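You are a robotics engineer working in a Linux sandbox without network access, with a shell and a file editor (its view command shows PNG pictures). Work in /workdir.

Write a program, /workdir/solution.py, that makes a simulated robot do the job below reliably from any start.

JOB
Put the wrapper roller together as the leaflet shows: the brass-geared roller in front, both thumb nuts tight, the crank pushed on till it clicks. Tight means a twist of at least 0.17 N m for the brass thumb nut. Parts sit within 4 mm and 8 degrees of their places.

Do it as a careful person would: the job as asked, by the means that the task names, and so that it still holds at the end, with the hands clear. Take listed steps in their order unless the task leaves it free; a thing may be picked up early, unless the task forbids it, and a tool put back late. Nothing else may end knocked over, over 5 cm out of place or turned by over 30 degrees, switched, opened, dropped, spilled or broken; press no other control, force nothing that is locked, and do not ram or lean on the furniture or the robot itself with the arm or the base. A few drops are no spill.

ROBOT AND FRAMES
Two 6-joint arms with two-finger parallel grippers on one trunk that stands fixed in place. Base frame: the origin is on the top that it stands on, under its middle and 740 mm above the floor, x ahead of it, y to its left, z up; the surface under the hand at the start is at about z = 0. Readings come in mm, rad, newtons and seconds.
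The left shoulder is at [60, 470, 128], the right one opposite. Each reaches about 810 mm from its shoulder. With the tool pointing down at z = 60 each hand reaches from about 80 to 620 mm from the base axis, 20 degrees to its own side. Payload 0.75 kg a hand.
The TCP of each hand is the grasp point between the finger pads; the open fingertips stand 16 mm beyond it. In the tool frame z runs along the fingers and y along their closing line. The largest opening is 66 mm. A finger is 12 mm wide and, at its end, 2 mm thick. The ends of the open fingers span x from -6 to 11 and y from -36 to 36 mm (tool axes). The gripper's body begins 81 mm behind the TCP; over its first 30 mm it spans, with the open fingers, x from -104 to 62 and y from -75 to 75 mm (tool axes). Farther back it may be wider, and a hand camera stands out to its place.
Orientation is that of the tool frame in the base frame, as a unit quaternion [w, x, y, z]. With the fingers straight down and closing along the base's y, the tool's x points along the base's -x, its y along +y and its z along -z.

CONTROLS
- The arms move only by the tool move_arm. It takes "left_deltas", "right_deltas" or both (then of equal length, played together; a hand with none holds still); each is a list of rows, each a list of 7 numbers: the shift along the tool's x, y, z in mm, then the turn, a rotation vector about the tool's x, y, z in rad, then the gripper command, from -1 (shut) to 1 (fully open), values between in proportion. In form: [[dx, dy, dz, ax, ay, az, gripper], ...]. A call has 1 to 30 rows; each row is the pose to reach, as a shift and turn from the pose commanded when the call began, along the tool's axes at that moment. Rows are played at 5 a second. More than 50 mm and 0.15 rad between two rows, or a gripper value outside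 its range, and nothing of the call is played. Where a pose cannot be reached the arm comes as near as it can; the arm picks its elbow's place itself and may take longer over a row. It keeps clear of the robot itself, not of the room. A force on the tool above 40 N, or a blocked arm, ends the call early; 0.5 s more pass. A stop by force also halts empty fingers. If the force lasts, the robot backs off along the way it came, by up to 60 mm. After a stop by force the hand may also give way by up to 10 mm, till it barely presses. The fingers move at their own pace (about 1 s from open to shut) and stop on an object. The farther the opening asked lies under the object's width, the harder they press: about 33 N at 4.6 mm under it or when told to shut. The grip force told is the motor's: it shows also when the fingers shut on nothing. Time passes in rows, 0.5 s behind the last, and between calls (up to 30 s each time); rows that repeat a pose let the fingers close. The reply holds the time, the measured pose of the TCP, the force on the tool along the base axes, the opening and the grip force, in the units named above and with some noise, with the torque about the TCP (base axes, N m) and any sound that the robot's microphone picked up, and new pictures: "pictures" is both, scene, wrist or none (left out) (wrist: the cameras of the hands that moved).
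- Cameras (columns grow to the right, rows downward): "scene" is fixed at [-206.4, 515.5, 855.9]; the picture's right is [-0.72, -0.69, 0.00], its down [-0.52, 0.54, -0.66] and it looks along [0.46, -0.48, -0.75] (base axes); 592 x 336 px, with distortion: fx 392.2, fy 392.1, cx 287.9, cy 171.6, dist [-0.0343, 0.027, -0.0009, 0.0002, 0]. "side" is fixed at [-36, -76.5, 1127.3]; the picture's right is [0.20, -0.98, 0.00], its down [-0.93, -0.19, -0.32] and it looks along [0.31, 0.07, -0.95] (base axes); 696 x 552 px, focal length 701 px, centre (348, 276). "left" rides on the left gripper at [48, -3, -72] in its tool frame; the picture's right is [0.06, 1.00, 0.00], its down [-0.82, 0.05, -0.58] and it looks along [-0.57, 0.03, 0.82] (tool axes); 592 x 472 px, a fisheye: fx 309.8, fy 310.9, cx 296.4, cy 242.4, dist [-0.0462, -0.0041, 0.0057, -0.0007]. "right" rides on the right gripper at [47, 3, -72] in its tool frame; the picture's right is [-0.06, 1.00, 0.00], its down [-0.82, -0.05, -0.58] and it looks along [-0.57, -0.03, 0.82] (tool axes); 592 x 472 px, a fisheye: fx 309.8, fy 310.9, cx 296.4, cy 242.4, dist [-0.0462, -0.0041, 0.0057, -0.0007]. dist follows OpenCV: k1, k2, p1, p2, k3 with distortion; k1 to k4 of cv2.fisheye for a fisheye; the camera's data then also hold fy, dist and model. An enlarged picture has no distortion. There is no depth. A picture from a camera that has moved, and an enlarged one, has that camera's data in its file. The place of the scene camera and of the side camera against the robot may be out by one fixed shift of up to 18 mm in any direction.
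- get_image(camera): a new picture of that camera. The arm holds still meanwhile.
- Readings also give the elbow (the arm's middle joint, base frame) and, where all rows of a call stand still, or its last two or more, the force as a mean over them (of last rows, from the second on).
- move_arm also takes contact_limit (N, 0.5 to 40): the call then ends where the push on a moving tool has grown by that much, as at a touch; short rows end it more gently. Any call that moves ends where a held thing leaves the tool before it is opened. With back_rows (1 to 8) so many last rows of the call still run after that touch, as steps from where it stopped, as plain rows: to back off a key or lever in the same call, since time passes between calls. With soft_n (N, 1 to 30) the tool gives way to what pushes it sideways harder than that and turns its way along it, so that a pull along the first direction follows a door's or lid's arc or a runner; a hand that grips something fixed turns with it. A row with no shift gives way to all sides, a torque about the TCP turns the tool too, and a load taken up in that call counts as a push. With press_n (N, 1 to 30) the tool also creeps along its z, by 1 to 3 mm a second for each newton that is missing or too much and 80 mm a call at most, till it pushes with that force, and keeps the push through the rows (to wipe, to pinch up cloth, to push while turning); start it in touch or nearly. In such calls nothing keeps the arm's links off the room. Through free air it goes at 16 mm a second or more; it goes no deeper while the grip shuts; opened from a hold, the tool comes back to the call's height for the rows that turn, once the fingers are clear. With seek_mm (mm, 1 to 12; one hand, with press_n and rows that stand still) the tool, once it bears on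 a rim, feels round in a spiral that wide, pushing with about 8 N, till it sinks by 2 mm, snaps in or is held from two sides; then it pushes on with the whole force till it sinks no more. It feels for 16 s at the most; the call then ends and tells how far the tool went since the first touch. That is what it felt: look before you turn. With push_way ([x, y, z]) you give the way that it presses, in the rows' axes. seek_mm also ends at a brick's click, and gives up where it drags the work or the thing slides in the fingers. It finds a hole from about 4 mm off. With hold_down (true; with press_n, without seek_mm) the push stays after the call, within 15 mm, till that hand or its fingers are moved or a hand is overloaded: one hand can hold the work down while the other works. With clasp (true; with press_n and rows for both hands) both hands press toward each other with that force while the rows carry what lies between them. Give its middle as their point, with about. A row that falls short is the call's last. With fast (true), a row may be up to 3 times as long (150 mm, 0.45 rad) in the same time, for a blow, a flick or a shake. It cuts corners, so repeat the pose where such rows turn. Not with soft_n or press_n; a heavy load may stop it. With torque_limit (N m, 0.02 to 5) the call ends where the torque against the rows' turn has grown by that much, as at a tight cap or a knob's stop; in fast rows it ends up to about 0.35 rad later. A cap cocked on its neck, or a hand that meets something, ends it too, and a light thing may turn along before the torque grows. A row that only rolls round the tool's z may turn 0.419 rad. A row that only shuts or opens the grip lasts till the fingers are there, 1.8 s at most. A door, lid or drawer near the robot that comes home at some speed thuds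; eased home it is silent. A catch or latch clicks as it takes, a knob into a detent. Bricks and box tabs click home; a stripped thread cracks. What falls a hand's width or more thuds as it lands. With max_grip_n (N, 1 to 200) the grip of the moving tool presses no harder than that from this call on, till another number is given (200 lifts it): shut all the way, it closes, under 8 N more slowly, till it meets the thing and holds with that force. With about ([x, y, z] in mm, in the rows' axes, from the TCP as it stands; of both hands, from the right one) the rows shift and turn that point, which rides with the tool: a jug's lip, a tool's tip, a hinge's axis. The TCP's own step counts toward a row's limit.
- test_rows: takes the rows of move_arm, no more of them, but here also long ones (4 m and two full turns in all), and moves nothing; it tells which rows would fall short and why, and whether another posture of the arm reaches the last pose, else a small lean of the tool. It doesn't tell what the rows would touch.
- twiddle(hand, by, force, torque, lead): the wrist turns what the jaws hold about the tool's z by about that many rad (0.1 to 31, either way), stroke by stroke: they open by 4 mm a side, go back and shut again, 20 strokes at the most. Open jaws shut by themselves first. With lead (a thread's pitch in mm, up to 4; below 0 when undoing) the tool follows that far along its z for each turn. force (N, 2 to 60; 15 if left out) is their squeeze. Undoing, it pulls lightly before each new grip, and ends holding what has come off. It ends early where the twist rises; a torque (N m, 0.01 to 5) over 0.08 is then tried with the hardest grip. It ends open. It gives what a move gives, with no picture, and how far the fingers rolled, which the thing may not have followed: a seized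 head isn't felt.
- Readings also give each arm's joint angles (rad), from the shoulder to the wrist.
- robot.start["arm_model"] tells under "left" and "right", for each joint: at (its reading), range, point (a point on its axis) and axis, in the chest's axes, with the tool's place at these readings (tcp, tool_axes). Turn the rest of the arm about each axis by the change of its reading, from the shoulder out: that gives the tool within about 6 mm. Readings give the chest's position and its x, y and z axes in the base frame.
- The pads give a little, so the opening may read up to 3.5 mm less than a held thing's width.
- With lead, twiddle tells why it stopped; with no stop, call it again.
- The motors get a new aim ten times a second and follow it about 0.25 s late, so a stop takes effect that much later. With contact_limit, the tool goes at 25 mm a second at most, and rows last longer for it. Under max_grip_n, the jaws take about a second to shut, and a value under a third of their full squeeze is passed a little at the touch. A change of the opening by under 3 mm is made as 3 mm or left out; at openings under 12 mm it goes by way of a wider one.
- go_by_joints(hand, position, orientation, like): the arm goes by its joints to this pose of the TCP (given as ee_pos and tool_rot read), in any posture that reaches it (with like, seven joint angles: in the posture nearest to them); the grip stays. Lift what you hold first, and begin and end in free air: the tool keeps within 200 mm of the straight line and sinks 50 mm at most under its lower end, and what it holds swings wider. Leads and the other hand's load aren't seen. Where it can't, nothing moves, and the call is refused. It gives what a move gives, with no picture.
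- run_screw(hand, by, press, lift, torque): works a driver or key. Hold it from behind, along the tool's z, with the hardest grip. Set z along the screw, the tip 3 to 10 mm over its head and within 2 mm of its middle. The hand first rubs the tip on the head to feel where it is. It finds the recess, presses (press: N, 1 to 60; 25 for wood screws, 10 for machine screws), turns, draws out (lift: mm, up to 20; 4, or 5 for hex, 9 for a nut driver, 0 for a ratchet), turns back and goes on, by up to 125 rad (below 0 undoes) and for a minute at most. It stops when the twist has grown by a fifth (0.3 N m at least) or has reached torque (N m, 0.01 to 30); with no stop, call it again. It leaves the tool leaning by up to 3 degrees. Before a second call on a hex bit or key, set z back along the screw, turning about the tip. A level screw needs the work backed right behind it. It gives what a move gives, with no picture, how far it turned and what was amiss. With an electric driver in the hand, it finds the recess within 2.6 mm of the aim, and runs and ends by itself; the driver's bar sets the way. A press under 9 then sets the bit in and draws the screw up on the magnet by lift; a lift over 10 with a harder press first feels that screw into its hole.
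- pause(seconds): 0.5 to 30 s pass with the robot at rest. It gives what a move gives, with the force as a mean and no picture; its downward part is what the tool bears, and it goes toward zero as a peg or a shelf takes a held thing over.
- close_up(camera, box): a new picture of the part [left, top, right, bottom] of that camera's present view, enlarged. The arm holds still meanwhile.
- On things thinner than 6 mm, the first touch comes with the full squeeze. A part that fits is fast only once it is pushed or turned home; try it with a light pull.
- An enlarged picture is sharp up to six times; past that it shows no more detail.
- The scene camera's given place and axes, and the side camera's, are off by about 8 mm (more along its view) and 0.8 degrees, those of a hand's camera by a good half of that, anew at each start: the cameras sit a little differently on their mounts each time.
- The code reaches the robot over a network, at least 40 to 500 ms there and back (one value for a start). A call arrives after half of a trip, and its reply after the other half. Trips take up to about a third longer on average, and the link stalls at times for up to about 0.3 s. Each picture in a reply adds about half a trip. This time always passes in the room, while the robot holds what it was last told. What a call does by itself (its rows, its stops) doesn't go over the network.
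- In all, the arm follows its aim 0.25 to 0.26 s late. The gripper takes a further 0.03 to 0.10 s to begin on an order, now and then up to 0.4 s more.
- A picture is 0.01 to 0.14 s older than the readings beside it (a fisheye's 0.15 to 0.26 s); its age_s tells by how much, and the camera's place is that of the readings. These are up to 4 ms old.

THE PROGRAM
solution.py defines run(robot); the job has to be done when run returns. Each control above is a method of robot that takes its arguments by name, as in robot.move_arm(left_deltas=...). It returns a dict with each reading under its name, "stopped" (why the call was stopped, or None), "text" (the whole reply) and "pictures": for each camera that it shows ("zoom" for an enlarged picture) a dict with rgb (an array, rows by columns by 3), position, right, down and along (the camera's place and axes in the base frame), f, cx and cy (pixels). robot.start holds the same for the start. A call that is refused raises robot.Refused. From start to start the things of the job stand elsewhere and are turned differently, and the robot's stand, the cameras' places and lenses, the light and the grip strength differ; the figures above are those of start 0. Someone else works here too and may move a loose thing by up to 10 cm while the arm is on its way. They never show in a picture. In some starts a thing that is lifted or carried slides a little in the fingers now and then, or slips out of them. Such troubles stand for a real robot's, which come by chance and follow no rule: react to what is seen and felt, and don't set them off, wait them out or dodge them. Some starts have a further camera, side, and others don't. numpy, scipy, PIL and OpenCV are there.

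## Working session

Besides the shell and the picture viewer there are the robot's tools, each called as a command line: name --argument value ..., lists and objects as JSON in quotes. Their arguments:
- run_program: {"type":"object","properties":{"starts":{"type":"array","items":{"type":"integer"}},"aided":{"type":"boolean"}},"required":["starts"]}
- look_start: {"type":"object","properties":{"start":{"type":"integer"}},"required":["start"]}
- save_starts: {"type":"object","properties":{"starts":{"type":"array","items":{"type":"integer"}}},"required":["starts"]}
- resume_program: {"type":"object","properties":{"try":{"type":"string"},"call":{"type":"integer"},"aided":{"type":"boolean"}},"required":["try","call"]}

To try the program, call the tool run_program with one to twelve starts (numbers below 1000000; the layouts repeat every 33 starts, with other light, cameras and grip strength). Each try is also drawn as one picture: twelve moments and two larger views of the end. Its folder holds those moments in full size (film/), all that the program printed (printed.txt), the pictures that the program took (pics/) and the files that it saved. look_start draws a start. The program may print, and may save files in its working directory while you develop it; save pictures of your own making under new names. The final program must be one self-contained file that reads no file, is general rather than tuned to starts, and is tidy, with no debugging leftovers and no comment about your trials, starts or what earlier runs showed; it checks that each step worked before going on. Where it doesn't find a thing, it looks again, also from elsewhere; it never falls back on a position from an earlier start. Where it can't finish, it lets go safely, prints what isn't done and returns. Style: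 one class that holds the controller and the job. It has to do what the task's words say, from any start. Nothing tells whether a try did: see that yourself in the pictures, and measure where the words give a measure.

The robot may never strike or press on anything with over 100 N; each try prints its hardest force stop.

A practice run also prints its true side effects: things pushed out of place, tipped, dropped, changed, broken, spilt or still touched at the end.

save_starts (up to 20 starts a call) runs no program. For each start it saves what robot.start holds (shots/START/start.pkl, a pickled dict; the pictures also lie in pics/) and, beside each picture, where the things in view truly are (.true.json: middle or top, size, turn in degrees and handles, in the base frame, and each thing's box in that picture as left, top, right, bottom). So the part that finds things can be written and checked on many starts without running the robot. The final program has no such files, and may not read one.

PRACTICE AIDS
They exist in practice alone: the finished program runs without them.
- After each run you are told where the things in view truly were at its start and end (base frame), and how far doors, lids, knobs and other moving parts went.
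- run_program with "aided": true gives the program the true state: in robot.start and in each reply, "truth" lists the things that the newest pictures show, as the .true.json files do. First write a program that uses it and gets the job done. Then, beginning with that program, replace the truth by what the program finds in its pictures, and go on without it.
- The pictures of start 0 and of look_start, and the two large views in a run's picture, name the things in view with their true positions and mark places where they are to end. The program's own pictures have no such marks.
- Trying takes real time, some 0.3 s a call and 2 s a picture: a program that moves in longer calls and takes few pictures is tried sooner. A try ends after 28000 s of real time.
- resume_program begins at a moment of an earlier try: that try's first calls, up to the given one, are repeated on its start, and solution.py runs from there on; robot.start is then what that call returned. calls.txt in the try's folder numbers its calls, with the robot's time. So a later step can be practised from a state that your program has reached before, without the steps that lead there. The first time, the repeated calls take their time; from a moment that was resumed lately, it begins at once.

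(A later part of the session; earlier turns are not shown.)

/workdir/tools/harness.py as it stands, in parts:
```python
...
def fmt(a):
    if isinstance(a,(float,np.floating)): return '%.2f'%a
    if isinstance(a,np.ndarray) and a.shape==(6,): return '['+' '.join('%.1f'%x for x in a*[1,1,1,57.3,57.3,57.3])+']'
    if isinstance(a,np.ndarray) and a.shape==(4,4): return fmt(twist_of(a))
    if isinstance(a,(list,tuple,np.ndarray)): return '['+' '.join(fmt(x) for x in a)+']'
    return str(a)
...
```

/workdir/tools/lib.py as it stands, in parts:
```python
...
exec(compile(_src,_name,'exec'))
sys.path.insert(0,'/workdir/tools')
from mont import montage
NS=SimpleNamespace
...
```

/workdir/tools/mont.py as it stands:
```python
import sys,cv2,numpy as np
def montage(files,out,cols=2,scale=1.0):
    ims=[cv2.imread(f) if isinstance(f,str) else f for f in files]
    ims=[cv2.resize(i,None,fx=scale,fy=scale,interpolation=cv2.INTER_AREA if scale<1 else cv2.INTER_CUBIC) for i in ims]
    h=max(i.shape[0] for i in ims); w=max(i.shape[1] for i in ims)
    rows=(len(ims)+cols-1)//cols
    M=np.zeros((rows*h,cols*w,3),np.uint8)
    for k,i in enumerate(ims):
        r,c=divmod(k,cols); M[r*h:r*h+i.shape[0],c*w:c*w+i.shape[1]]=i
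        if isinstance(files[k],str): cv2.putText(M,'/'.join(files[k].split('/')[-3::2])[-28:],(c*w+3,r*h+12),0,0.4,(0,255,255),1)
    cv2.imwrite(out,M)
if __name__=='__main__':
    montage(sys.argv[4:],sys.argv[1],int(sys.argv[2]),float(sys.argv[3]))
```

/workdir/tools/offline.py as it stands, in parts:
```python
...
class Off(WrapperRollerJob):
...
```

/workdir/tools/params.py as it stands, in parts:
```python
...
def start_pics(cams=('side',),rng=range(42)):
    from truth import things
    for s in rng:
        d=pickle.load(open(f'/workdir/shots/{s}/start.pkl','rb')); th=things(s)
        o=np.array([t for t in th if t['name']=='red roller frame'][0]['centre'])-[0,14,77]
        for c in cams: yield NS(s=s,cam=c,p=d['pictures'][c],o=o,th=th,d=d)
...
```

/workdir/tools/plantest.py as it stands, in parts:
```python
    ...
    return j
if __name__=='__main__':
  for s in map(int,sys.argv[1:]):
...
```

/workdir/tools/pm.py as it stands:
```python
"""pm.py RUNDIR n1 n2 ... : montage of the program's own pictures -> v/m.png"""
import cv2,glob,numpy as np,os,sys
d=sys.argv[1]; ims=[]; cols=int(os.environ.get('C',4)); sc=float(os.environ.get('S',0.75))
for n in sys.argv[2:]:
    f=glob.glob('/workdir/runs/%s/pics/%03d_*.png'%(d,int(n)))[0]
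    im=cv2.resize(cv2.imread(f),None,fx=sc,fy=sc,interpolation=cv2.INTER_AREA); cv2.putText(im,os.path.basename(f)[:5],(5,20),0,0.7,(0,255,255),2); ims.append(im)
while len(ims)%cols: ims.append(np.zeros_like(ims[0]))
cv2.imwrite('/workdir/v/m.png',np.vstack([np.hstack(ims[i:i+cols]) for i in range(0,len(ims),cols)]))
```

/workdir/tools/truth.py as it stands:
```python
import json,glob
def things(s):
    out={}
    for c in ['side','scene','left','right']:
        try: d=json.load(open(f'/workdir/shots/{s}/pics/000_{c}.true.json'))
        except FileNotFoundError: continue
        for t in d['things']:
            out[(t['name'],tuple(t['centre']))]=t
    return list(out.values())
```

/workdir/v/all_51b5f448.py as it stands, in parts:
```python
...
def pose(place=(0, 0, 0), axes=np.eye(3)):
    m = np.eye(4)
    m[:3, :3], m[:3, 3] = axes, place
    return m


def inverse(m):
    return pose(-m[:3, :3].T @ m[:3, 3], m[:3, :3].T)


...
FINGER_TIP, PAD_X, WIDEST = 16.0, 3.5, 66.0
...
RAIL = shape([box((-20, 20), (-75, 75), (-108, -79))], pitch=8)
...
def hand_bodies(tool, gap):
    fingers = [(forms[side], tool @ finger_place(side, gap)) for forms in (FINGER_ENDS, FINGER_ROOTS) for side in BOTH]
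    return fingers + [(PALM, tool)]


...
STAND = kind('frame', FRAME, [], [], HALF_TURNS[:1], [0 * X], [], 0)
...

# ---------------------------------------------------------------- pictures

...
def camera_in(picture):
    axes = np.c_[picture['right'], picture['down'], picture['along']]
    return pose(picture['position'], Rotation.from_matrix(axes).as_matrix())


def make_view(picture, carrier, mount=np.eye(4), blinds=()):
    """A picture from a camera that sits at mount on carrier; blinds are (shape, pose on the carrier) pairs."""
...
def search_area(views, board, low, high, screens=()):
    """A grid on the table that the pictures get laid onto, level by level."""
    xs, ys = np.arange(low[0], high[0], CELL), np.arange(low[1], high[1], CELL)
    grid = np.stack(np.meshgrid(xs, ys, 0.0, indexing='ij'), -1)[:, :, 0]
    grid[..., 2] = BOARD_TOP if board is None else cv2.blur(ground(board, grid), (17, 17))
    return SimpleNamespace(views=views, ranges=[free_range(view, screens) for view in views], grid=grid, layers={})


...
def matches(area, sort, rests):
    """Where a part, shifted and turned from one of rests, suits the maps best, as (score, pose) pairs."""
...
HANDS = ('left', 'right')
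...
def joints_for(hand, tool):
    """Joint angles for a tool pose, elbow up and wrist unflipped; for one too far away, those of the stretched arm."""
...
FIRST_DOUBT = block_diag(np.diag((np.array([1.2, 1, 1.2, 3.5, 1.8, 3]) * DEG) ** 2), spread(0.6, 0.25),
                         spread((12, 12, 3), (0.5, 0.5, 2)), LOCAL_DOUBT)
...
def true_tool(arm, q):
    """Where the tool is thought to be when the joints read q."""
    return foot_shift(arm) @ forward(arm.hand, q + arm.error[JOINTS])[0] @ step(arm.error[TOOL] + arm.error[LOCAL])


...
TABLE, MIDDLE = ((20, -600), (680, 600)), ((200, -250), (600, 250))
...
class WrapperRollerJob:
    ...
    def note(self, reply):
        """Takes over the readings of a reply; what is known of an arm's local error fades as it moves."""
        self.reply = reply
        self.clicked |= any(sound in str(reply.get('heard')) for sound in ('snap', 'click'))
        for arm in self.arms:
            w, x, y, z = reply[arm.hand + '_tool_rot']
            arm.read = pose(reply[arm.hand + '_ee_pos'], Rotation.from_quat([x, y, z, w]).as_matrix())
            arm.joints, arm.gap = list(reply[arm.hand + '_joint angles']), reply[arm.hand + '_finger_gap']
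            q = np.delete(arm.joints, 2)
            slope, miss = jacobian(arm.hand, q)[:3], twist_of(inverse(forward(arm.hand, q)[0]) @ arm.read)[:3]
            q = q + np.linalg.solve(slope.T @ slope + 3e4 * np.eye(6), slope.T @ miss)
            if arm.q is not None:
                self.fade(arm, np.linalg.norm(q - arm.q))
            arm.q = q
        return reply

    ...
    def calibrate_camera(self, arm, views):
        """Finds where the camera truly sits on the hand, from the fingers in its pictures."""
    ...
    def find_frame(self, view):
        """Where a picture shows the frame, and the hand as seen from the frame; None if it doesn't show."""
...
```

run_program --starts '[363,364,366,370,375,376,378,380,384,386,392,394]' --aided false

```text
start 363: the program ran to its end; ended at 1332 s after 745 calls; force stops 0; side effects: none; picture: runs/057_start363/film.png
truly, at the start (base frame, mm): steel flour pan middle [225.0, 285.0, 18.0], turned -153.0 degrees; white wiper bar middle [515.0, -290.0, 23.0], turned -90.0 degrees; drive roller middle [490.0, 281.0, 25.0], turned 0.0 degrees; blue bearing block middle [294.0, 120.0, 23.0], turned -177.0 degrees; white wiper bar middle [558.0, -355.0, 4.0], turned 87.0 degrees; idler roller middle [420.0, 292.0, 25.0], turned 0.0 degrees; blue bearing block middle [225.0, 32.0, 19.0], turned 83.0 degrees; yellow hopper middle [179.0, -300.0, 26.0], turned -51.0 degrees; grey gear guard middle [375.0, -195.0, 58.0], turned -90.0 degrees; brass thumb nut middle [275.0, -85.0, 17.0], turned -90.0 degrees; brass thumb nut middle [269.0, -139.0, 17.0], turned -77.0 degrees; crank middle [400.0, -317.0, 19.0], turned 0.0 degrees; red roller frame middle [415.0, 14.0, 77.0], turned -90.0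 degrees; green drying board middle [385.0, 0.0, 11.0], turned -90.0 degrees; wrapper roller leaflet middle [640.0, 68.0, 133.0], turned -90.0 degrees
truly, at the end (base frame, mm): steel flour pan middle [413.0, 0.0, 31.0], turned 90.0 degrees; white wiper bar middle [453.0, 1.0, 105.0], turned -90.0 degrees; drive roller middle [399.0, -2.0, 98.0], turned 180.0 degrees; blue bearing block middle [415.0, 90.0, 118.0], turned -90.0 degrees; white wiper bar middle [377.0, 4.0, 105.0], turned 90.0 degrees; idler roller middle [431.0, 8.0, 98.0], turned 180.0 degrees; blue bearing block middle [414.0, -90.0, 118.0], turned 90.0 degrees; yellow hopper middle [415.0, -1.0, 134.0], turned 90.0 degrees; grey gear guard middle [416.0, 117.0, 71.0], turned -90.0 degrees; brass thumb nut middle [415.0, 90.0, 142.0], turned -100.0 degrees; brass thumb nut middle [415.0, -90.0, 142.0], turned 93.0 degrees; crank middle [399.0, -144.0, 70.0], turned 0.0 degrees; delivery label middle [295.0, -650.0, 75.0], turned -90.0 degrees; label feeder middle [321.0, -650.0, 38.0], turned -90.0 degrees; prawn dumpling pack middle [125.0, -665.0, 20.0], turned -87.0 degrees; chicken dumpling pack middle [25.0, -665.0, 20.0], turned -87.0 degrees
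The wrapper roller is put together.

start 364: the program ran to its end; ended at 1336 s after 775 calls; force stops 0; side effects: none; picture: runs/057_start364/film.png
truly, at the start (base frame, mm): steel flour pan middle [241.0, 323.0, 18.0], turned -166.0 degrees; white wiper bar middle [515.0, -290.0, 23.0], turned -90.0 degrees; drive roller middle [490.0, 281.0, 25.0], turned 0.0 degrees; blue bearing block middle [172.0, -135.0, 15.0], turned -54.0 degrees; white wiper bar middle [470.0, -290.0, 23.0], turned -90.0 degrees; idler roller middle [420.0, 292.0, 25.0], turned 0.0 degrees; blue bearing block middle [169.0, 82.0, 15.0], turned -106.0 degrees; yellow hopper middle [208.0, -315.0, 26.0], turned -119.0 degrees; grey gear guard middle [375.0, -195.0, 58.0], turned -90.0 degrees; brass thumb nut middle [265.0, -43.0, 17.0], turned -132.0 degrees; brass thumb nut middle [279.0, -183.0, 17.0], turned -178.0 degrees; crank middle [400.0, -317.0, 19.0], turned 0.0 degrees; red roller frame middle [415.0, 14.0, 77.0], turned -90.0 degrees; green drying board middle [385.0, 0.0, 11.0], turned -90.0 degrees; wrapper roller leaflet middle [637.0, 0.0, 133.0], turned -90.0 degrees
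truly, at the end (base frame, mm): steel flour pan middle [413.0, 0.0, 31.0], turned 90.0 degrees; white wiper bar middle [377.0, -1.0, 105.0], turned -90.0 degrees; drive roller middle [399.0, -2.0, 98.0], turned 180.0 degrees; blue bearing block middle [414.0, -89.0, 118.0], turned 90.0 degrees; white wiper bar middle [453.0, 0.0, 105.0], turned -90.0 degrees; idler roller middle [430.0, 6.0, 98.0], turned -180.0 degrees; blue bearing block middle [414.0, 90.0, 118.0], turned -90.0 degrees; yellow hopper middle [416.0, 0.0, 134.0], turned -90.0 degrees; grey gear guard middle [415.0, 114.0, 71.0], turned -90.0 degrees; brass thumb nut middle [415.0, 90.0, 142.0], turned -62.0 degrees; brass thumb nut middle [415.0, -90.0, 142.0], turned 143.0 degrees; crank middle [399.0, -144.0, 70.0], turned 3.0 degrees; delivery label middle [295.0, -650.0, 75.0], turned -90.0 degrees; label feeder middle [321.0, -650.0, 38.0], turned -90.0 degrees; prawn dumpling pack middle [125.0, -665.0, 20.0], turned -87.0 degrees; chicken dumpling pack middle [25.0, -665.0, 20.0], turned -87.0 degrees
The wrapper roller is put together.

start 366: the program ran to its end; ended at 1208 s after 761 calls; force stops 0; side effects: none; picture: runs/057_start366/film.png
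truly, at the start (base frame, mm): steel flour pan middle [274.0, 395.0, 18.0], turned 43.0 degrees; white wiper bar middle [536.0, -331.0, 23.0], turned 114.0 degrees; drive roller middle [490.0, 281.0, 25.0], turned 0.0 degrees; blue bearing block middle [262.0, 213.0, 23.0], turned 5.0 degrees; white wiper bar middle [470.0, -290.0, 23.0], turned -90.0 degrees; idler roller middle [420.0, 292.0, 25.0], turned 0.0 degrees; blue bearing block middle [159.0, 18.0, 15.0], turned 86.0 degrees; yellow hopper middle [205.0, -322.0, 26.0], turned -117.0 degrees; grey gear guard middle [375.0, -195.0, 58.0], turned -90.0 degrees; brass thumb nut middle [282.0, -74.0, 17.0], turned -77.0 degrees; brass thumb nut middle [263.0, -189.0, 17.0], turned -112.0 degrees; crank middle [400.0, -317.0, 19.0], turned 0.0 degrees; delivery label middle [295.0, -650.0, 75.0], turned -90.0 degrees; label feeder middle [321.0, -650.0, 38.0], turned -90.0 degrees; prawn dumpling pack middle [125.0, -665.0, 20.0], turned -87.0 degrees
truly, at the end (base frame, mm): steel flour pan middle [413.0, -1.0, 31.0], turned -90.0 degrees; white wiper bar middle [376.0, 0.0, 105.0], turned -90.0 degrees; drive roller middle [399.0, -2.0, 98.0], turned 0.0 degrees; blue bearing block middle [414.0, 91.0, 118.0], turned 90.0 degrees; white wiper bar middle [453.0, 0.0, 105.0], turned -90.0 degrees; idler roller middle [430.0, 6.0, 98.0], turned 180.0 degrees; blue bearing block middle [415.0, -89.0, 118.0], turned -90.0 degrees; yellow hopper middle [415.0, -1.0, 134.0], turned -90.0 degrees; grey gear guard middle [414.0, 115.0, 71.0], turned -90.0 degrees; brass thumb nut middle [415.0, 90.0, 142.0], turned -78.0 degrees; brass thumb nut middle [415.0, -90.0, 142.0], turned -118.0 degrees; crank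 middle [399.0, -144.0, 70.0], turned 19.0 degrees; delivery label middle [295.0, -650.0, 75.0], turned -90.0 degrees; label feeder middle [321.0, -650.0, 38.0], turned -90.0 degrees; prawn dumpling pack middle [125.0, -665.0, 20.0], turned -87.0 degrees; chicken dumpling pack middle [25.0, -665.0, 20.0], turned -87.0 degrees
Mishap: a nut did not get tight
The wrapper roller is put together.

start 370: the program ran to its end; ended at 1463 s after 746 calls; force stops 0; side effects: none; picture: runs/057_start370/film.png
truly, at the start (base frame, mm): steel flour pan middle [212.0, 306.0, 17.0], turned 17.0 degrees; white wiper bar middle [515.0, -290.0, 23.0], turned -90.0 degrees; drive roller middle [490.0, 281.0, 25.0], turned 0.0 degrees; blue bearing block middle [274.0, -15.0, 23.0], turned -99.0 degrees; white wiper bar middle [489.0, -336.0, 23.0], turned 88.0 degrees; idler roller middle [420.0, 292.0, 25.0], turned 0.0 degrees; blue bearing block middle [127.0, 80.0, 15.0], turned 104.0 degrees; yellow hopper middle [255.0, -294.0, 30.0], turned -169.0 degrees; grey gear guard middle [375.0, -195.0, 58.0], turned -90.0 degrees; brass thumb nut middle [262.0, -59.0, 17.0], turned 14.0 degrees; brass thumb nut middle [275.0, -155.0, 17.0], turned -90.0 degrees; crank middle [400.0, -317.0, 19.0], turned 0.0 degrees; red roller frame middle [415.0, 14.0, 77.0], turned -90.0 degrees; green drying board middle [385.0, 0.0, 11.0], turned -90.0 degrees; wrapper roller leaflet middle [637.0, 0.0, 133.0], turned -90.0 degrees
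truly, at the end (base frame, mm): steel flour pan middle [414.0, 1.0, 31.0], turned -90.0 degrees; white wiper bar middle [453.0, 0.0, 105.0], turned -90.0 degrees; drive roller middle [399.0, -2.0, 98.0], turned 0.0 degrees; blue bearing block middle [415.0, 91.0, 118.0], turned -90.0 degrees; white wiper bar middle [377.0, 0.0, 105.0], turned 90.0 degrees; idler roller middle [431.0, 6.0, 98.0], turned 180.0 degrees; blue bearing block middle [415.0, -90.0, 118.0], turned -90.0 degrees; yellow hopper middle [416.0, 1.0, 134.0], turned -90.0 degrees; grey gear guard middle [415.0, 115.0, 71.0], turned -90.0 degrees; brass thumb nut middle [415.0, 90.0, 142.0], turned 125.0 degrees; brass thumb nut middle [415.0, -90.0, 142.0], turned 26.0 degrees; crank middle [399.0, -144.0, 70.0], turned -180.0 degrees; delivery label middle [295.0, -650.0, 75.0], turned -90.0 degrees; label feeder middle [321.0, -650.0, 38.0], turned -90.0 degrees; prawn dumpling pack middle [125.0, -665.0, 20.0], turned -87.0 degrees; chicken dumpling pack middle [25.0, -665.0, 20.0], turned -87.0 degrees
The wrapper roller is put together.

start 375: the program ran to its end; ended at 1209 s after 775 calls; force stops 0; side effects: none; picture: runs/057_start375/film.png
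truly, at the start (base frame, mm): steel flour pan middle [307.0, 354.0, 18.0], turned -176.0 degrees; white wiper bar middle [515.0, -290.0, 23.0], turned -90.0 degrees; drive roller middle [490.0, 281.0, 25.0], turned 0.0 degrees; blue bearing block middle [151.0, -46.0, 15.0], turned -75.0 degrees; white wiper bar middle [470.0, -290.0, 23.0], turned -90.0 degrees; idler roller middle [420.0, 292.0, 25.0], turned 0.0 degrees; blue bearing block middle [274.0, 184.0, 23.0], turned 175.0 degrees; yellow hopper middle [199.0, -313.0, 26.0], turned 47.0 degrees; grey gear guard middle [375.0, -195.0, 58.0], turned -90.0 degrees; brass thumb nut middle [275.0, -85.0, 17.0], turned -90.0 degrees; brass thumb nut middle [295.0, -172.0, 17.0], turned 2.0 degrees; crank middle [400.0, -317.0, 19.0], turned 0.0 degrees; red roller frame middle [415.0, 14.0, 77.0], turned -90.0 degrees; green drying board middle [385.0, 0.0, 11.0], turned -90.0 degrees; wrapper roller leaflet middle [644.0, 4.0, 133.0], turned -90.0 degrees
truly, at the end (base frame, mm): steel flour pan middle [414.0, -2.0, 31.0], turned -90.0 degrees; white wiper bar middle [376.0, 0.0, 105.0], turned -90.0 degrees; drive roller middle [399.0, -3.0, 98.0], turned 0.0 degrees; blue bearing block middle [415.0, -90.0, 119.0], turned 90.0 degrees; white wiper bar middle [452.0, -1.0, 105.0], turned -90.0 degrees; idler roller middle [431.0, 5.0, 98.0], turned 180.0 degrees; blue bearing block middle [415.0, 90.0, 118.0], turned 90.0 degrees; yellow hopper middle [415.0, 0.0, 134.0], turned 91.0 degrees; grey gear guard middle [416.0, 114.0, 71.0], turned -90.0 degrees; brass thumb nut middle [415.0, 90.0, 142.0], turned -100.0 degrees; brass thumb nut middle [415.0, -90.0, 142.0], turned 113.0 degrees; crank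 middle [399.0, -145.0, 70.0], turned 5.0 degrees; delivery label middle [295.0, -650.0, 75.0], turned -90.0 degrees; label feeder middle [321.0, -650.0, 38.0], turned -90.0 degrees; prawn dumpling pack middle [125.0, -665.0, 20.0], turned -87.0 degrees
Mishap: the hopper did not go in
The wrapper roller is put together.

start 376: the program ran to its end; ended at 1593 s after 828 calls; force stops 0; side effects: none; picture: runs/057_start376/film.png
truly, at the start (base frame, mm): steel flour pan middle [236.0, 322.0, 18.0], turned 83.0 degrees; white wiper bar middle [515.0, -340.0, 23.0], turned -90.0 degrees; drive roller middle [490.0, 231.0, 25.0], turned 0.0 degrees; blue bearing block middle [271.0, -36.0, 23.0], turned -22.0 degrees; white wiper bar middle [470.0, -340.0, 23.0], turned -90.0 degrees; idler roller middle [420.0, 242.0, 25.0], turned 0.0 degrees; blue bearing block middle [128.0, -178.0, 15.0], turned -40.0 degrees; yellow hopper middle [272.0, -462.0, 30.0], turned -108.0 degrees; grey gear guard middle [375.0, -245.0, 58.0], turned -90.0 degrees; brass thumb nut middle [275.0, -135.0, 17.0], turned -90.0 degrees; brass thumb nut middle [288.0, -199.0, 17.0], turned -89.0 degrees; crank middle [400.0, -367.0, 19.0], turned 0.0 degrees; red roller frame middle [415.0, -36.0, 77.0], turned -90.0 degrees; green drying board middle [385.0, -50.0, 11.0], turned -90.0 degrees; wrapper roller leaflet middle [640.0, -50.0, 133.0], turned -90.0 degrees
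truly, at the end (base frame, mm): steel flour pan middle [414.0, -51.0, 31.0], turned -90.0 degrees; white wiper bar middle [378.0, -53.0, 105.0], turned -90.0 degrees; drive roller middle [400.0, -52.0, 98.0], turned 0.0 degrees; blue bearing block middle [415.0, 41.0, 118.0], turned 90.0 degrees; white wiper bar middle [454.0, -51.0, 105.0], turned 90.0 degrees; idler roller middle [431.0, -43.0, 98.0], turned -180.0 degrees; blue bearing block middle [415.0, -139.0, 118.0], turned 90.0 degrees; yellow hopper middle [416.0, -49.0, 134.0], turned 90.0 degrees; grey gear guard middle [415.0, 65.0, 71.0], turned -90.0 degrees; brass thumb nut middle [415.0, 40.0, 142.0], turned -102.0 degrees; brass thumb nut middle [415.0, -140.0, 142.0], turned -105.0 degrees; crank middle [400.0, -194.0, 70.0], turned 173.0 degrees; delivery label middle [295.0, -700.0, 75.0], turned -90.0 degrees; label feeder middle [321.0, -700.0, 38.0], turned -90.0 degrees; prawn dumpling pack middle [125.0, -715.0, 20.0], turned -87.0 degrees; chicken dumpling pack middle [25.0, -715.0, 20.0], turned -87.0 degrees
Mishap: the bar is not in its seat
Mishap: the idler is not where it was
Mishap: a nut did not get tight
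Mishap: the left arm was stopped: stopped in row 6 (left hand): the held thing left the tool; the commanded pose is now the measured one
The wrapper roller is put together.

start 378: the program ran to its end; ended at 1310 s after 741 calls; force stops 0; side effects: none; picture: runs/057_start378/film.png
truly, at the start (base frame, mm): steel flour pan middle [256.0, 292.0, 18.0], turned 77.0 degrees; white wiper bar middle [465.0, -340.0, 23.0], turned -90.0 degrees; drive roller middle [440.0, 231.0, 25.0], turned 0.0 degrees; blue bearing block middle [116.0, -180.0, 15.0], turned 168.0 degrees; white wiper bar middle [271.0, -451.0, 23.0], turned -94.0 degrees; idler roller middle [370.0, 242.0, 25.0], turned 0.0 degrees; blue bearing block middle [145.0, -70.0, 15.0], turned -172.0 degrees; yellow hopper middle [142.0, -306.0, 27.0], turned 170.0 degrees; grey gear guard middle [325.0, -245.0, 58.0], turned -90.0 degrees; brass thumb nut middle [229.0, -162.0, 17.0], turned 56.0 degrees; brass thumb nut middle [225.0, -205.0, 17.0], turned -90.0 degrees; crank middle [350.0, -367.0, 19.0], turned 0.0 degrees; red roller frame middle [365.0, -36.0, 77.0], turned -90.0 degrees; green drying board middle [335.0, -50.0, 11.0], turned -90.0 degrees; wrapper roller leaflet middle [591.0, -42.0, 133.0], turned -89.0 degrees
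truly, at the end (base frame, mm): steel flour pan middle [363.0, -49.0, 31.0], turned -90.0 degrees; white wiper bar middle [403.0, -51.0, 105.0], turned 90.0 degrees; drive roller middle [349.0, -52.0, 98.0], turned 180.0 degrees; blue bearing block middle [364.0, -141.0, 118.0], turned 90.0 degrees; white wiper bar middle [326.0, -50.0, 105.0], turned 90.0 degrees; idler roller middle [380.0, -42.0, 98.0], turned 180.0 degrees; blue bearing block middle [364.0, 41.0, 118.0], turned 90.0 degrees; yellow hopper middle [365.0, -50.0, 134.0], turned -90.0 degrees; grey gear guard middle [365.0, 65.0, 71.0], turned -90.0 degrees; brass thumb nut middle [365.0, -140.0, 142.0], turned 44.0 degrees; brass thumb nut middle [365.0, 40.0, 142.0], turned 25.0 degrees; crank middle [350.0, -194.0, 70.0], turned 1.0 degrees; delivery label middle [245.0, -700.0, 75.0], turned -90.0 degrees; label feeder middle [271.0, -700.0, 38.0], turned -90.0 degrees; prawn dumpling pack middle [75.0, -715.0, 20.0], turned -87.0 degrees
Mishap: the left arm was stopped: stopped in row 20 (left hand): the held thing left the tool; the commanded pose is now the measured one
The wrapper roller is put together.

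start 380: the program crashed; ended at 51 s after 29 calls; force stops 0; side effects: none; picture: runs/057_start380/film.png
truly, at the start (base frame, mm): steel flour pan middle [280.0, 316.0, 18.0], turned 24.0 degrees; white wiper bar middle [515.0, -290.0, 23.0], turned -90.0 degrees; drive roller middle [490.0, 281.0, 25.0], turned 0.0 degrees; blue bearing block middle [172.0, -28.0, 15.0], turned 147.0 degrees; white wiper bar middle [470.0, -290.0, 23.0], turned -90.0 degrees; idler roller middle [420.0, 292.0, 25.0], turned 0.0 degrees; blue bearing block middle [290.0, 63.0, 23.0], turned 161.0 degrees; yellow hopper middle [216.0, -290.0, 26.0], turned -89.0 degrees; grey gear guard middle [375.0, -195.0, 58.0], turned -90.0 degrees; brass thumb nut middle [265.0, -33.0, 17.0], turned 61.0 degrees; brass thumb nut middle [275.0, -155.0, 17.0], turned -90.0 degrees; crank middle [400.0, -317.0, 19.0], turned 0.0 degrees; red roller frame middle [415.0, 14.0, 77.0], turned -90.0 degrees; green drying board middle [385.0, 0.0, 11.0], turned -90.0 degrees; wrapper roller leaflet middle [637.0, 0.0, 133.0], turned -90.0 degrees
truly, at the end (base frame, mm): steel flour pan middle [280.0, 316.0, 18.0], turned 24.0 degrees; white wiper bar middle [515.0, -290.0, 23.0], turned -90.0 degrees; drive roller middle [490.0, 281.0, 25.0], turned 0.0 degrees; blue bearing block middle [172.0, -28.0, 15.0], turned 147.0 degrees; white wiper bar middle [470.0, -290.0, 23.0], turned -90.0 degrees; idler roller middle [420.0, 292.0, 25.0], turned 0.0 degrees; blue bearing block middle [290.0, 63.0, 23.0], turned 161.0 degrees; yellow hopper middle [216.0, -290.0, 26.0], turned -89.0 degrees; grey gear guard middle [375.0, -195.0, 58.0], turned -90.0 degrees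; brass thumb nut middle [265.0, -33.0, 17.0], turned 61.0 degrees; brass thumb nut middle [275.0, -155.0, 17.0], turned -90.0 degrees; crank middle [400.0, -317.0, 19.0], turned 0.0 degrees; delivery label middle [295.0, -650.0, 75.0], turned -90.0 degrees; label feeder middle [321.0, -650.0, 38.0], turned -90.0 degrees; prawn dumpling pack middle [125.0, -665.0, 20.0], turned -87.0 degrees; red roller frame middle [415.0, 14.0, 77.0], turned -90.0 degrees
Stopped: the frame was not found
Traceback (most recent call last):
  File "solution.py", line 2038, in run
    WrapperRollerJob(robot).run()
    ~~~~~~~~~~~~~~~~~~~~~~~~~~~^^
  File "solution.py", line 2032, in run
    self.withdraw()
    ~~~~~~~~~~~~~^^
  File "solution.py", line 2013, in withdraw
    self.recover()
    ~~~~~~~~~~~~^^
  File "solution.py", line 1953, in recover
    self.frame.covariance = self.frame.covariance + FRAME_DOUBT
                            ^^^^^^^^^^^^^^^^^^^^^
AttributeError: 'NoneType' object has no attribute 'covariance'

start 384: the program ran to its end; ended at 1208 s after 748 calls; force stops 0; side effects: none; picture: runs/057_start384/film.png
truly, at the start (base frame, mm): steel flour pan middle [276.0, 277.0, 18.0], turned -22.0 degrees; white wiper bar middle [515.0, -290.0, 23.0], turned -90.0 degrees; drive roller middle [490.0, 281.0, 25.0], turned 0.0 degrees; blue bearing block middle [169.0, 65.0, 15.0], turned -151.0 degrees; white wiper bar middle [470.0, -290.0, 23.0], turned -90.0 degrees; idler roller middle [420.0, 292.0, 25.0], turned 0.0 degrees; blue bearing block middle [248.0, -201.0, 23.0], turned 101.0 degrees; yellow hopper middle [229.0, -411.0, 26.0], turned -94.0 degrees; grey gear guard middle [375.0, -195.0, 58.0], turned -90.0 degrees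; brass thumb nut middle [275.0, -85.0, 17.0], turned -90.0 degrees; brass thumb nut middle [284.0, -144.0, 17.0], turned 166.0 degrees; crank middle [400.0, -317.0, 19.0], turned 0.0 degrees; red roller frame middle [415.0, 14.0, 77.0], turned -90.0 degrees; green drying board middle [385.0, 0.0, 11.0], turned -90.0 degrees; wrapper roller leaflet middle [637.0, 0.0, 133.0], turned -90.0 degrees
truly, at the end (base frame, mm): steel flour pan middle [413.0, -1.0, 31.0], turned 90.0 degrees; white wiper bar middle [377.0, -1.0, 105.0], turned -90.0 degrees; drive roller middle [399.0, -2.0, 98.0], turned 0.0 degrees; blue bearing block middle [415.0, 91.0, 118.0], turned 90.0 degrees; white wiper bar middle [453.0, 1.0, 105.0], turned -90.0 degrees; idler roller middle [431.0, 6.0, 98.0], turned -180.0 degrees; blue bearing block middle [415.0, -90.0, 118.0], turned 90.0 degrees; yellow hopper middle [415.0, 0.0, 134.0], turned 91.0 degrees; grey gear guard middle [415.0, 115.0, 71.0], turned -89.0 degrees; brass thumb nut middle [415.0, -90.0, 142.0], turned 88.0 degrees; brass thumb nut middle [415.0, 90.0, 142.0], turned 127.0 degrees; crank middle [399.0, -144.0, 70.0], turned 180.0 degrees; delivery label middle [295.0, -650.0, 75.0], turned -90.0 degrees; label feeder middle [321.0, -650.0, 38.0], turned -90.0 degrees; prawn dumpling pack middle [125.0, -665.0, 20.0], turned -87.0 degrees
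truly, parts that move: brown carton left top flap turns from 90 (shut) to 0 (open) degrees: 0 at the start, 0 to 0 on the way, 0 at the end
Mishap: the idler is not where it was
The wrapper roller is put together.

start 386: the program ran to its end; ended at 1110 s after 675 calls; force stops 0; side effects: none; picture: runs/057_start386/film.png
truly, at the start (base frame, mm): steel flour pan middle [271.0, 327.0, 18.0], turned -117.0 degrees; white wiper bar middle [550.0, -363.0, 15.0], turned 85.0 degrees; drive roller middle [490.0, 281.0, 25.0], turned 0.0 degrees; blue bearing block middle [256.0, 171.0, 23.0], turned 41.0 degrees; white wiper bar middle [470.0, -290.0, 23.0], turned -90.0 degrees; idler roller middle [420.0, 292.0, 25.0], turned 0.0 degrees; blue bearing block middle [133.0, -32.0, 15.0], turned 72.0 degrees; yellow hopper middle [235.0, -337.0, 30.0], turned 2.0 degrees; grey gear guard middle [375.0, -195.0, 58.0], turned -90.0 degrees; brass thumb nut middle [283.0, -16.0, 17.0], turned 21.0 degrees; brass thumb nut middle [264.0, -137.0, 17.0], turned -35.0 degrees; crank middle [400.0, -317.0, 19.0], turned 0.0 degrees; red roller frame middle [415.0, 14.0, 77.0], turned -90.0 degrees; green drying board middle [385.0, 0.0, 11.0], turned -90.0 degrees; wrapper roller leaflet middle [637.0, 0.0, 133.0], turned -90.0 degrees
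truly, at the end (base frame, mm): steel flour pan middle [413.0, 0.0, 31.0], turned 90.0 degrees; white wiper bar middle [376.0, -2.0, 105.0], turned 90.0 degrees; drive roller middle [399.0, -2.0, 98.0], turned 0.0 degrees; blue bearing block middle [414.0, 91.0, 118.0], turned -90.0 degrees; white wiper bar middle [452.0, 0.0, 105.0], turned -90.0 degrees; idler roller middle [430.0, 6.0, 98.0], turned -180.0 degrees; blue bearing block middle [414.0, -90.0, 118.0], turned -90.0 degrees; yellow hopper middle [415.0, 2.0, 134.0], turned 90.0 degrees; grey gear guard middle [415.0, 115.0, 71.0], turned -90.0 degrees; brass thumb nut middle [415.0, 90.0, 142.0], turned -165.0 degrees; brass thumb nut middle [415.0, -90.0, 142.0], turned -126.0 degrees; crank middle [399.0, -144.0, 70.0], turned 3.0 degrees; delivery label middle [295.0, -650.0, 75.0], turned -90.0 degrees; label feeder middle [321.0, -650.0, 38.0], turned -90.0 degrees; prawn dumpling pack middle [125.0, -665.0, 20.0], turned -87.0 degrees
The wrapper roller is put together.

start 392: the program ran to its end; ended at 1363 s after 717 calls; force stops 0; side effects: none; picture: runs/057_start392/film.png
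truly, at the start (base frame, mm): steel flour pan middle [265.0, 388.0, 18.0], turned 75.0 degrees; white wiper bar middle [515.0, -290.0, 23.0], turned -90.0 degrees; drive roller middle [490.0, 281.0, 25.0], turned 0.0 degrees; blue bearing block middle [130.0, 10.0, 15.0], turned -173.0 degrees; white wiper bar middle [470.0, -290.0, 23.0], turned -90.0 degrees; idler roller middle [420.0, 292.0, 25.0], turned 0.0 degrees; blue bearing block middle [97.0, -102.0, 15.0], turned -62.0 degrees; yellow hopper middle [222.0, -381.0, 26.0], turned 109.0 degrees; grey gear guard middle [375.0, -195.0, 58.0], turned -90.0 degrees; brass thumb nut middle [260.0, -116.0, 17.0], turned 126.0 degrees; brass thumb nut middle [259.0, -159.0, 17.0], turned 95.0 degrees; crank middle [400.0, -317.0, 19.0], turned 0.0 degrees; red roller frame middle [415.0, 14.0, 77.0], turned -90.0 degrees; green drying board middle [385.0, 0.0, 11.0], turned -90.0 degrees; wrapper roller leaflet middle [639.0, 13.0, 133.0], turned -90.0 degrees
truly, at the end (base frame, mm): steel flour pan middle [414.0, 1.0, 31.0], turned -91.0 degrees; white wiper bar middle [376.0, -1.0, 105.0], turned -90.0 degrees; drive roller middle [398.0, -2.0, 98.0], turned 0.0 degrees; blue bearing block middle [414.0, -90.0, 118.0], turned -90.0 degrees; white wiper bar middle [451.0, 1.0, 105.0], turned -90.0 degrees; idler roller middle [429.0, 6.0, 98.0], turned 179.0 degrees; blue bearing block middle [414.0, 91.0, 118.0], turned 89.0 degrees; yellow hopper middle [414.0, -1.0, 134.0], turned -90.0 degrees; grey gear guard middle [415.0, 115.0, 71.0], turned -90.0 degrees; brass thumb nut middle [413.0, -90.0, 142.0], turned 77.0 degrees; brass thumb nut middle [415.0, 90.0, 142.0], turned 74.0 degrees; crank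 middle [398.0, -144.0, 70.0], turned -1.0 degrees; delivery label middle [295.0, -650.0, 75.0], turned -90.0 degrees; label feeder middle [321.0, -650.0, 38.0], turned -90.0 degrees; prawn dumpling pack middle [125.0, -665.0, 20.0], turned -87.0 degrees; chicken dumpling pack middle [25.0, -665.0, 20.0], turned -87.0 degrees
Mishap: the idler is not where it was
The wrapper roller is put together.

start 394: the program ran to its end; ended at 1306 s after 795 calls; force stops 0; side effects: none; picture: runs/057_start394/film.png
truly, at the start (base frame, mm): steel flour pan middle [244.0, 320.0, 18.0], turned -66.0 degrees; white wiper bar middle [515.0, -290.0, 23.0], turned -90.0 degrees; drive roller middle [490.0, 281.0, 25.0], turned 0.0 degrees; blue bearing block middle [134.0, -36.0, 15.0], turned 9.0 degrees; white wiper bar middle [470.0, -290.0, 23.0], turned -90.0 degrees; idler roller middle [420.0, 292.0, 25.0], turned 0.0 degrees; blue bearing block middle [128.0, -141.0, 15.0], turned -86.0 degrees; yellow hopper middle [213.0, -323.0, 26.0], turned -96.0 degrees; grey gear guard middle [375.0, -195.0, 58.0], turned -90.0 degrees; brass thumb nut middle [259.0, -101.0, 17.0], turned -14.0 degrees; brass thumb nut middle [275.0, -155.0, 17.0], turned -90.0 degrees; crank middle [400.0, -317.0, 19.0], turned 0.0 degrees; red roller frame middle [415.0, 14.0, 77.0], turned -90.0 degrees; green drying board middle [385.0, 0.0, 11.0], turned -90.0 degrees; wrapper roller leaflet middle [637.0, 0.0, 133.0], turned -90.0 degrees
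truly, at the end (base frame, mm): steel flour pan middle [413.0, 0.0, 31.0], turned 90.0 degrees; white wiper bar middle [377.0, 0.0, 105.0], turned -90.0 degrees; drive roller middle [399.0, -2.0, 98.0], turned 0.0 degrees; blue bearing block middle [415.0, 91.0, 118.0], turned -90.0 degrees; white wiper bar middle [453.0, 0.0, 105.0], turned -90.0 degrees; idler roller middle [431.0, 7.0, 98.0], turned -180.0 degrees; blue bearing block middle [415.0, -91.0, 118.0], turned 90.0 degrees; yellow hopper middle [415.0, -1.0, 134.0], turned 90.0 degrees; grey gear guard middle [415.0, 115.0, 71.0], turned -90.0 degrees; brass thumb nut middle [415.0, 90.0, 142.0], turned 67.0 degrees; brass thumb nut middle [415.0, -90.0, 142.0], turned -125.0 degrees; crank middle [399.0, -144.0, 70.0], turned 9.0 degrees; delivery label middle [295.0, -650.0, 75.0], turned -90.0 degrees; label feeder middle [321.0, -650.0, 38.0], turned -90.0 degrees; prawn dumpling pack middle [125.0, -665.0, 20.0], turned -87.0 degrees; chicken dumpling pack middle [25.0, -665.0, 20.0], turned -87.0 degrees
Mishap: the bar is not in its seat
Mishap: the block is not where it was
The wrapper roller is put together.
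```

```bash
cd /workdir
ls runs/057_start380/pics | grep png | tr '\n' ' '; cat tools/offline.py | head -50; C=4 S=0.7 python3 tools/pm.py 057_start380 $(ls runs/057_start380/pics | grep png | grep -v ^000 | cut -c1-3)
```

```text
000_left.png 000_right.png 000_scene.png 000_side.png 008_left.png 012_left.png 016_left.png 020_left.png 025_right.png 029_right.png 033_right.png 036_right.png from lib import *
import truth as TR
from harness import fmt
class Off(WrapperRollerJob):
    def __init__(s,run):
        s.things=[]; s.board=s.frame=None; s.verbose=True
        s.arms=[SimpleNamespace(hand=hand,error=np.zeros(24),doubt=FIRST_DOUBT.copy(),q=None,opening=WIDEST,held=None,hold=None,mount=None) for hand in HANDS]
        s.views=[]
        for k,d in enumerate(pickle.load(open(f'/workdir/runs/{run}/views.pkl','rb'))):
            if d['gap']<60: continue
            arm=s.arms[HANDS.index(d['hand'])]; v=NS(**d['view']); v.soft=cv2.GaussianBlur(v.rgb.astype(np.float32),(0,0),0.7)
            v.carrier=NS(pose=true_tool(arm,d['q']),arm=arm,q=d['q'],gap=d['gap']); v.shows=None; v.n=k
            v.blinds=hand_bodies(pose(),d['gap'])[:4]+[(RAIL,pose())]; s.views.append(v)
    def log(s,*a):
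        if s.verbose: print(*map(fmt,a))
    def snap(s,view,things,expected):
        s.log('  study',view.carrier.arm.hand[0],'d',twist_of(inverse(expected)@view.carrier.pose),' '.join('%s:%.2f/%d'%(t.sort.name[:5] if hasattr(t,'sort') else 'fb'[t is s.board],t.support,t.count) for t in [s.frame,s.board,*things]))
```

View /workdir/v/m.png

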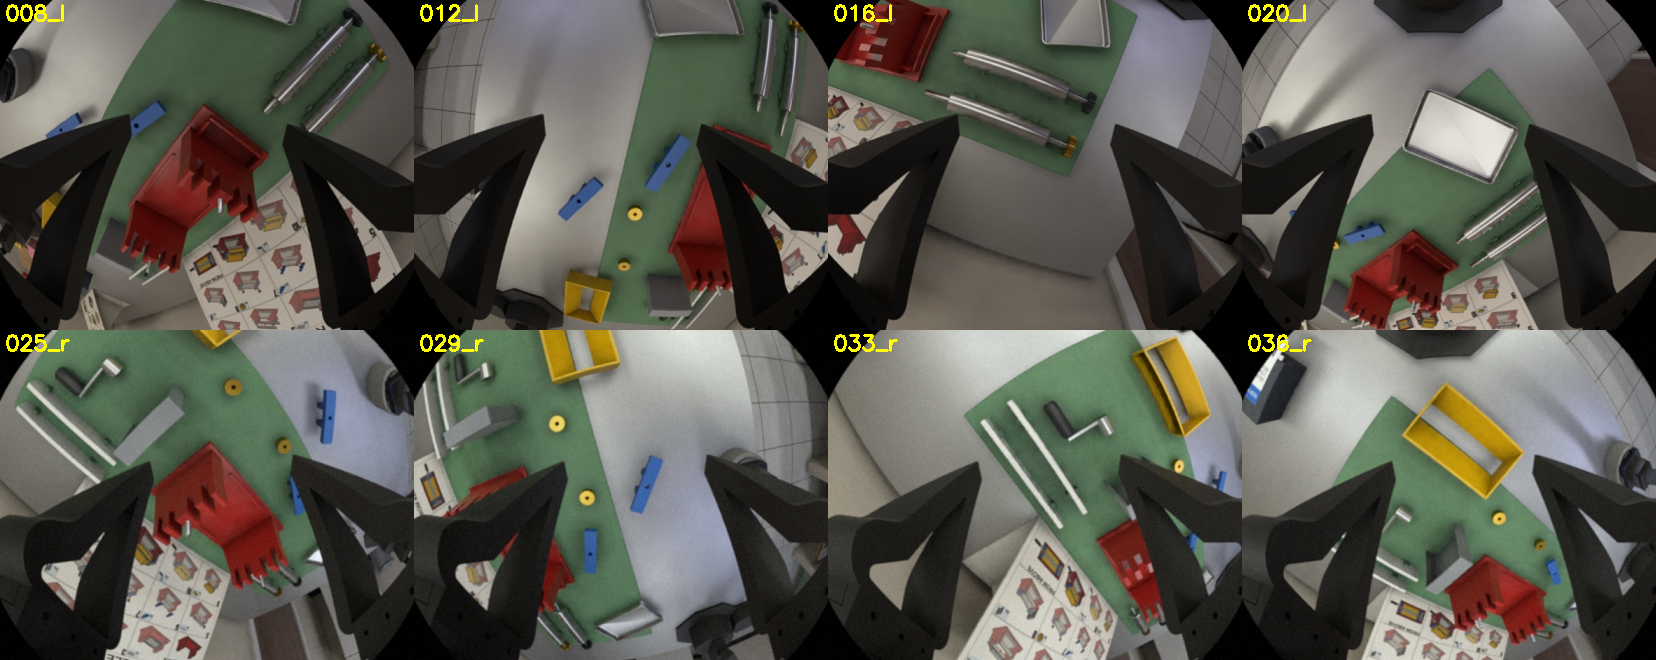

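```bash
cd /workdir && cat tools/lib.py | head -20 && cat > tools/bearings.py <<'EOF'
"""offline: the survey pictures of built runs -> views"""
import sys,json,os; sys.path.insert(0,'/workdir/tools')
from offline import *
def mounts(s):
    st=pickle.load(open(f'/workdir/shots/{s}/start.pkl','rb')); out={}
    for h in HANDS:
        w,x,y,z=st[h+'_tool_rot']; read=pose(st[h+'_ee_pos'],Rotation.from_quat([x,y,z,w]).as_matrix())
        out[h]=inverse(read)@camera_in(st['pictures'][h])
    return out
def load(f):
    p=json.load(open(f[:-4]+'.json')); p['rgb']=cv2.imread(f)[...,::-1].copy(); return p
def survey_of(run,M):
    j=Off.__new__(Off); j.things=[]; j.board=j.frame=None; j.verbose=False; j.missed=[]; j.snap=lambda *a:None
    j.arms=[NS(hand=h,error=np.zeros(24),doubt=FIRST_DOUBT.copy(),q=None,opening=WIDEST,held=None,hold=None,mount=M[h]) for h in HANDS]
    fs=[f for f in sorted(glob.glob(f'/workdir/runs/{run}/pics/0*.png')) if not os.path.basename(f).startswith('000')][:8]
    V={h:[] for h in HANDS}
    for f in fs:
        h=f[:-4].split('_')[-1]; arm=j.arms[HANDS.index(h)]; p=load(f)
        q=joints_for(h,camera_in(p)@inverse(M[h]))
        V[h].append(make_view(p,NS(pose=true_tool(arm,q),arm=arm,q=q,gap=66.0),M[h],hand_bodies(pose(),66)[:4]+[(RAIL,pose())]))
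    return j,[v for pair in zip(*V.values()) for v in pair]
if __name__=='__main__':
    for s in (0,1,2): print(s,{h:fmt(m) for h,m in mounts(s).items()})
    j,views=survey_of('057_start380',mounts(0)); j.verbose=True
    for arm in j.arms: j.calibrate_camera(arm,[v for v in views if v.carrier.arm is arm])
    for v in views[:2]:
        print([(round(float(s),2),fmt(p)) for s,p in matches(search_area([v],None,*MIDDLE),STAND,STAND.rests)[:6]])
        j.find_frame(v)
EOF
python3 tools/bearings.py
```

```text
"""loads the source pieces into one namespace"""
import glob,pickle,sys,os,time
_src=''.join(open(_f).read() for _f in sorted(glob.glob('/workdir/src/*.py')))
_name='/workdir/v/all_%x.py'%(hash(len(_src))^__import__('zlib').crc32(_src.encode()))
if not os.path.exists(_name): open(_name,'w').write(_src)
exec(compile(_src,_name,'exec'))
sys.path.insert(0,'/workdir/tools')
from mont import montage
NS=SimpleNamespace
np.set_printoptions(precision=2,suppress=True,linewidth=200)
def q2R(q): return Rotation.from_quat([q[1],q[2],q[3],q[0]]).as_matrix()
def draw(view,things,scale=1,sets=None,screens=()):
    im=cv2.resize(view.rgb[...,::-1].copy(),None,fx=scale,fy=scale,interpolation=cv2.INTER_CUBIC)
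    for t in things:
        e=visible_edges(view,t,[o for o in (*things,*screens) if o is not t],4/scale)
        if not len(e.index): continue
        find_edges(e,3); ok=np.max((np.abs(e.offset)<1+np.hypot(.5,.25*view.f/e.distance)[:,None])*e.weight,axis=1)>.15
        for p,o in zip(pixels(view,e.rays@camera_of(view)[:3,:3]),ok):
            x,y=np.round((p+.5)*scale-.5).astype(int); im[y:y+1+(scale<1.5)*0+1,x:x+2]=(255,255,0) if o else (255,0,255)
    return im
0 {'left': '[46.4 -2.4 -71.7 -28.2 -26.5 83.7]', 'right': '[47.8 3.5 -71.0 -26.9 -28.6 90.3]'}
1 {'left': '[47.3 -3.7 -71.6 -28.2 -26.3 83.7]', 'right': '[47.3 2.7 -71.5 -26.9 -28.4 90.2]'}
2 {'left': '[48.3 -2.9 -71.6 -28.0 -26.6 83.7]', 'right': '[47.3 2.5 -71.2 -26.8 -28.6 90.3]'}
mount left [-0.5 1.0 9.0 -0.4 -0.1 -0.3] [0.94 0.97 0.97 0.97 0.86 0.93 0.92 0.92]
mount right [-7.2 0.8 -0.7 -0.3 -0.3 -0.0] [0.96 0.89 0.85 0.88 0.85 0.88 0.94 0.90]
[(0.49, '[422.5 0.0 -2.0 0.0 0.0 0.0]'), (0.31, '[422.5 -35.0 -2.0 0.0 0.0 0.0]'), (0.3, '[440.0 -137.5 -2.0 0.0 0.0 11.3]'), (0.29, '[430.0 -70.0 -2.0 -0.0 -0.0 -171.5]'), (0.29, '[415.0 55.0 -2.0 -0.0 -0.0 -173.4]'), (0.26, '[477.5 10.0 -2.0 0.0 0.0 0.0]')]
  frame 0.92 164 [419.2 1.7 -2.0 -0.0 -0.0 1.2]
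  frame 0.35 156 [425.1 -39.6 -2.0 0.0 0.0 1.1]
  frame 0.19 153 [428.3 -121.3 -2.0 -0.0 -0.0 15.2]
  frame 0.10 143 [431.7 -74.6 -2.0 -0.0 0.0 -172.2]
[(0.39, '[422.5 -10.0 -2.0 -0.0 -0.0 -179.1]'), (0.36, '[425.0 -27.5 -2.0 0.0 0.0 1.9]'), (0.33, '[440.0 102.5 -2.0 0.0 0.0 162.1]'), (0.3, '[427.5 -55.0 -2.0 -0.0 -0.0 -177.2]'), (0.29, '[442.5 140.0 -2.0 0.0 0.0 171.5]'), (0.29, '[475.0 -15.0 -2.0 0.0 0.0 5.7]')]
  frame 0.49 144 [437.6 -8.9 -2.0 0.0 0.0 -175.1]
  frame 0.94 151 [425.8 -11.4 -2.0 -0.0 0.0 -0.1]
  frame 0.14 154 [437.7 108.5 -2.0 -0.0 0.0 162.3]
  frame 0.51 144 [420.3 -49.4 -2.0 0.0 0.0 -179.0]
```

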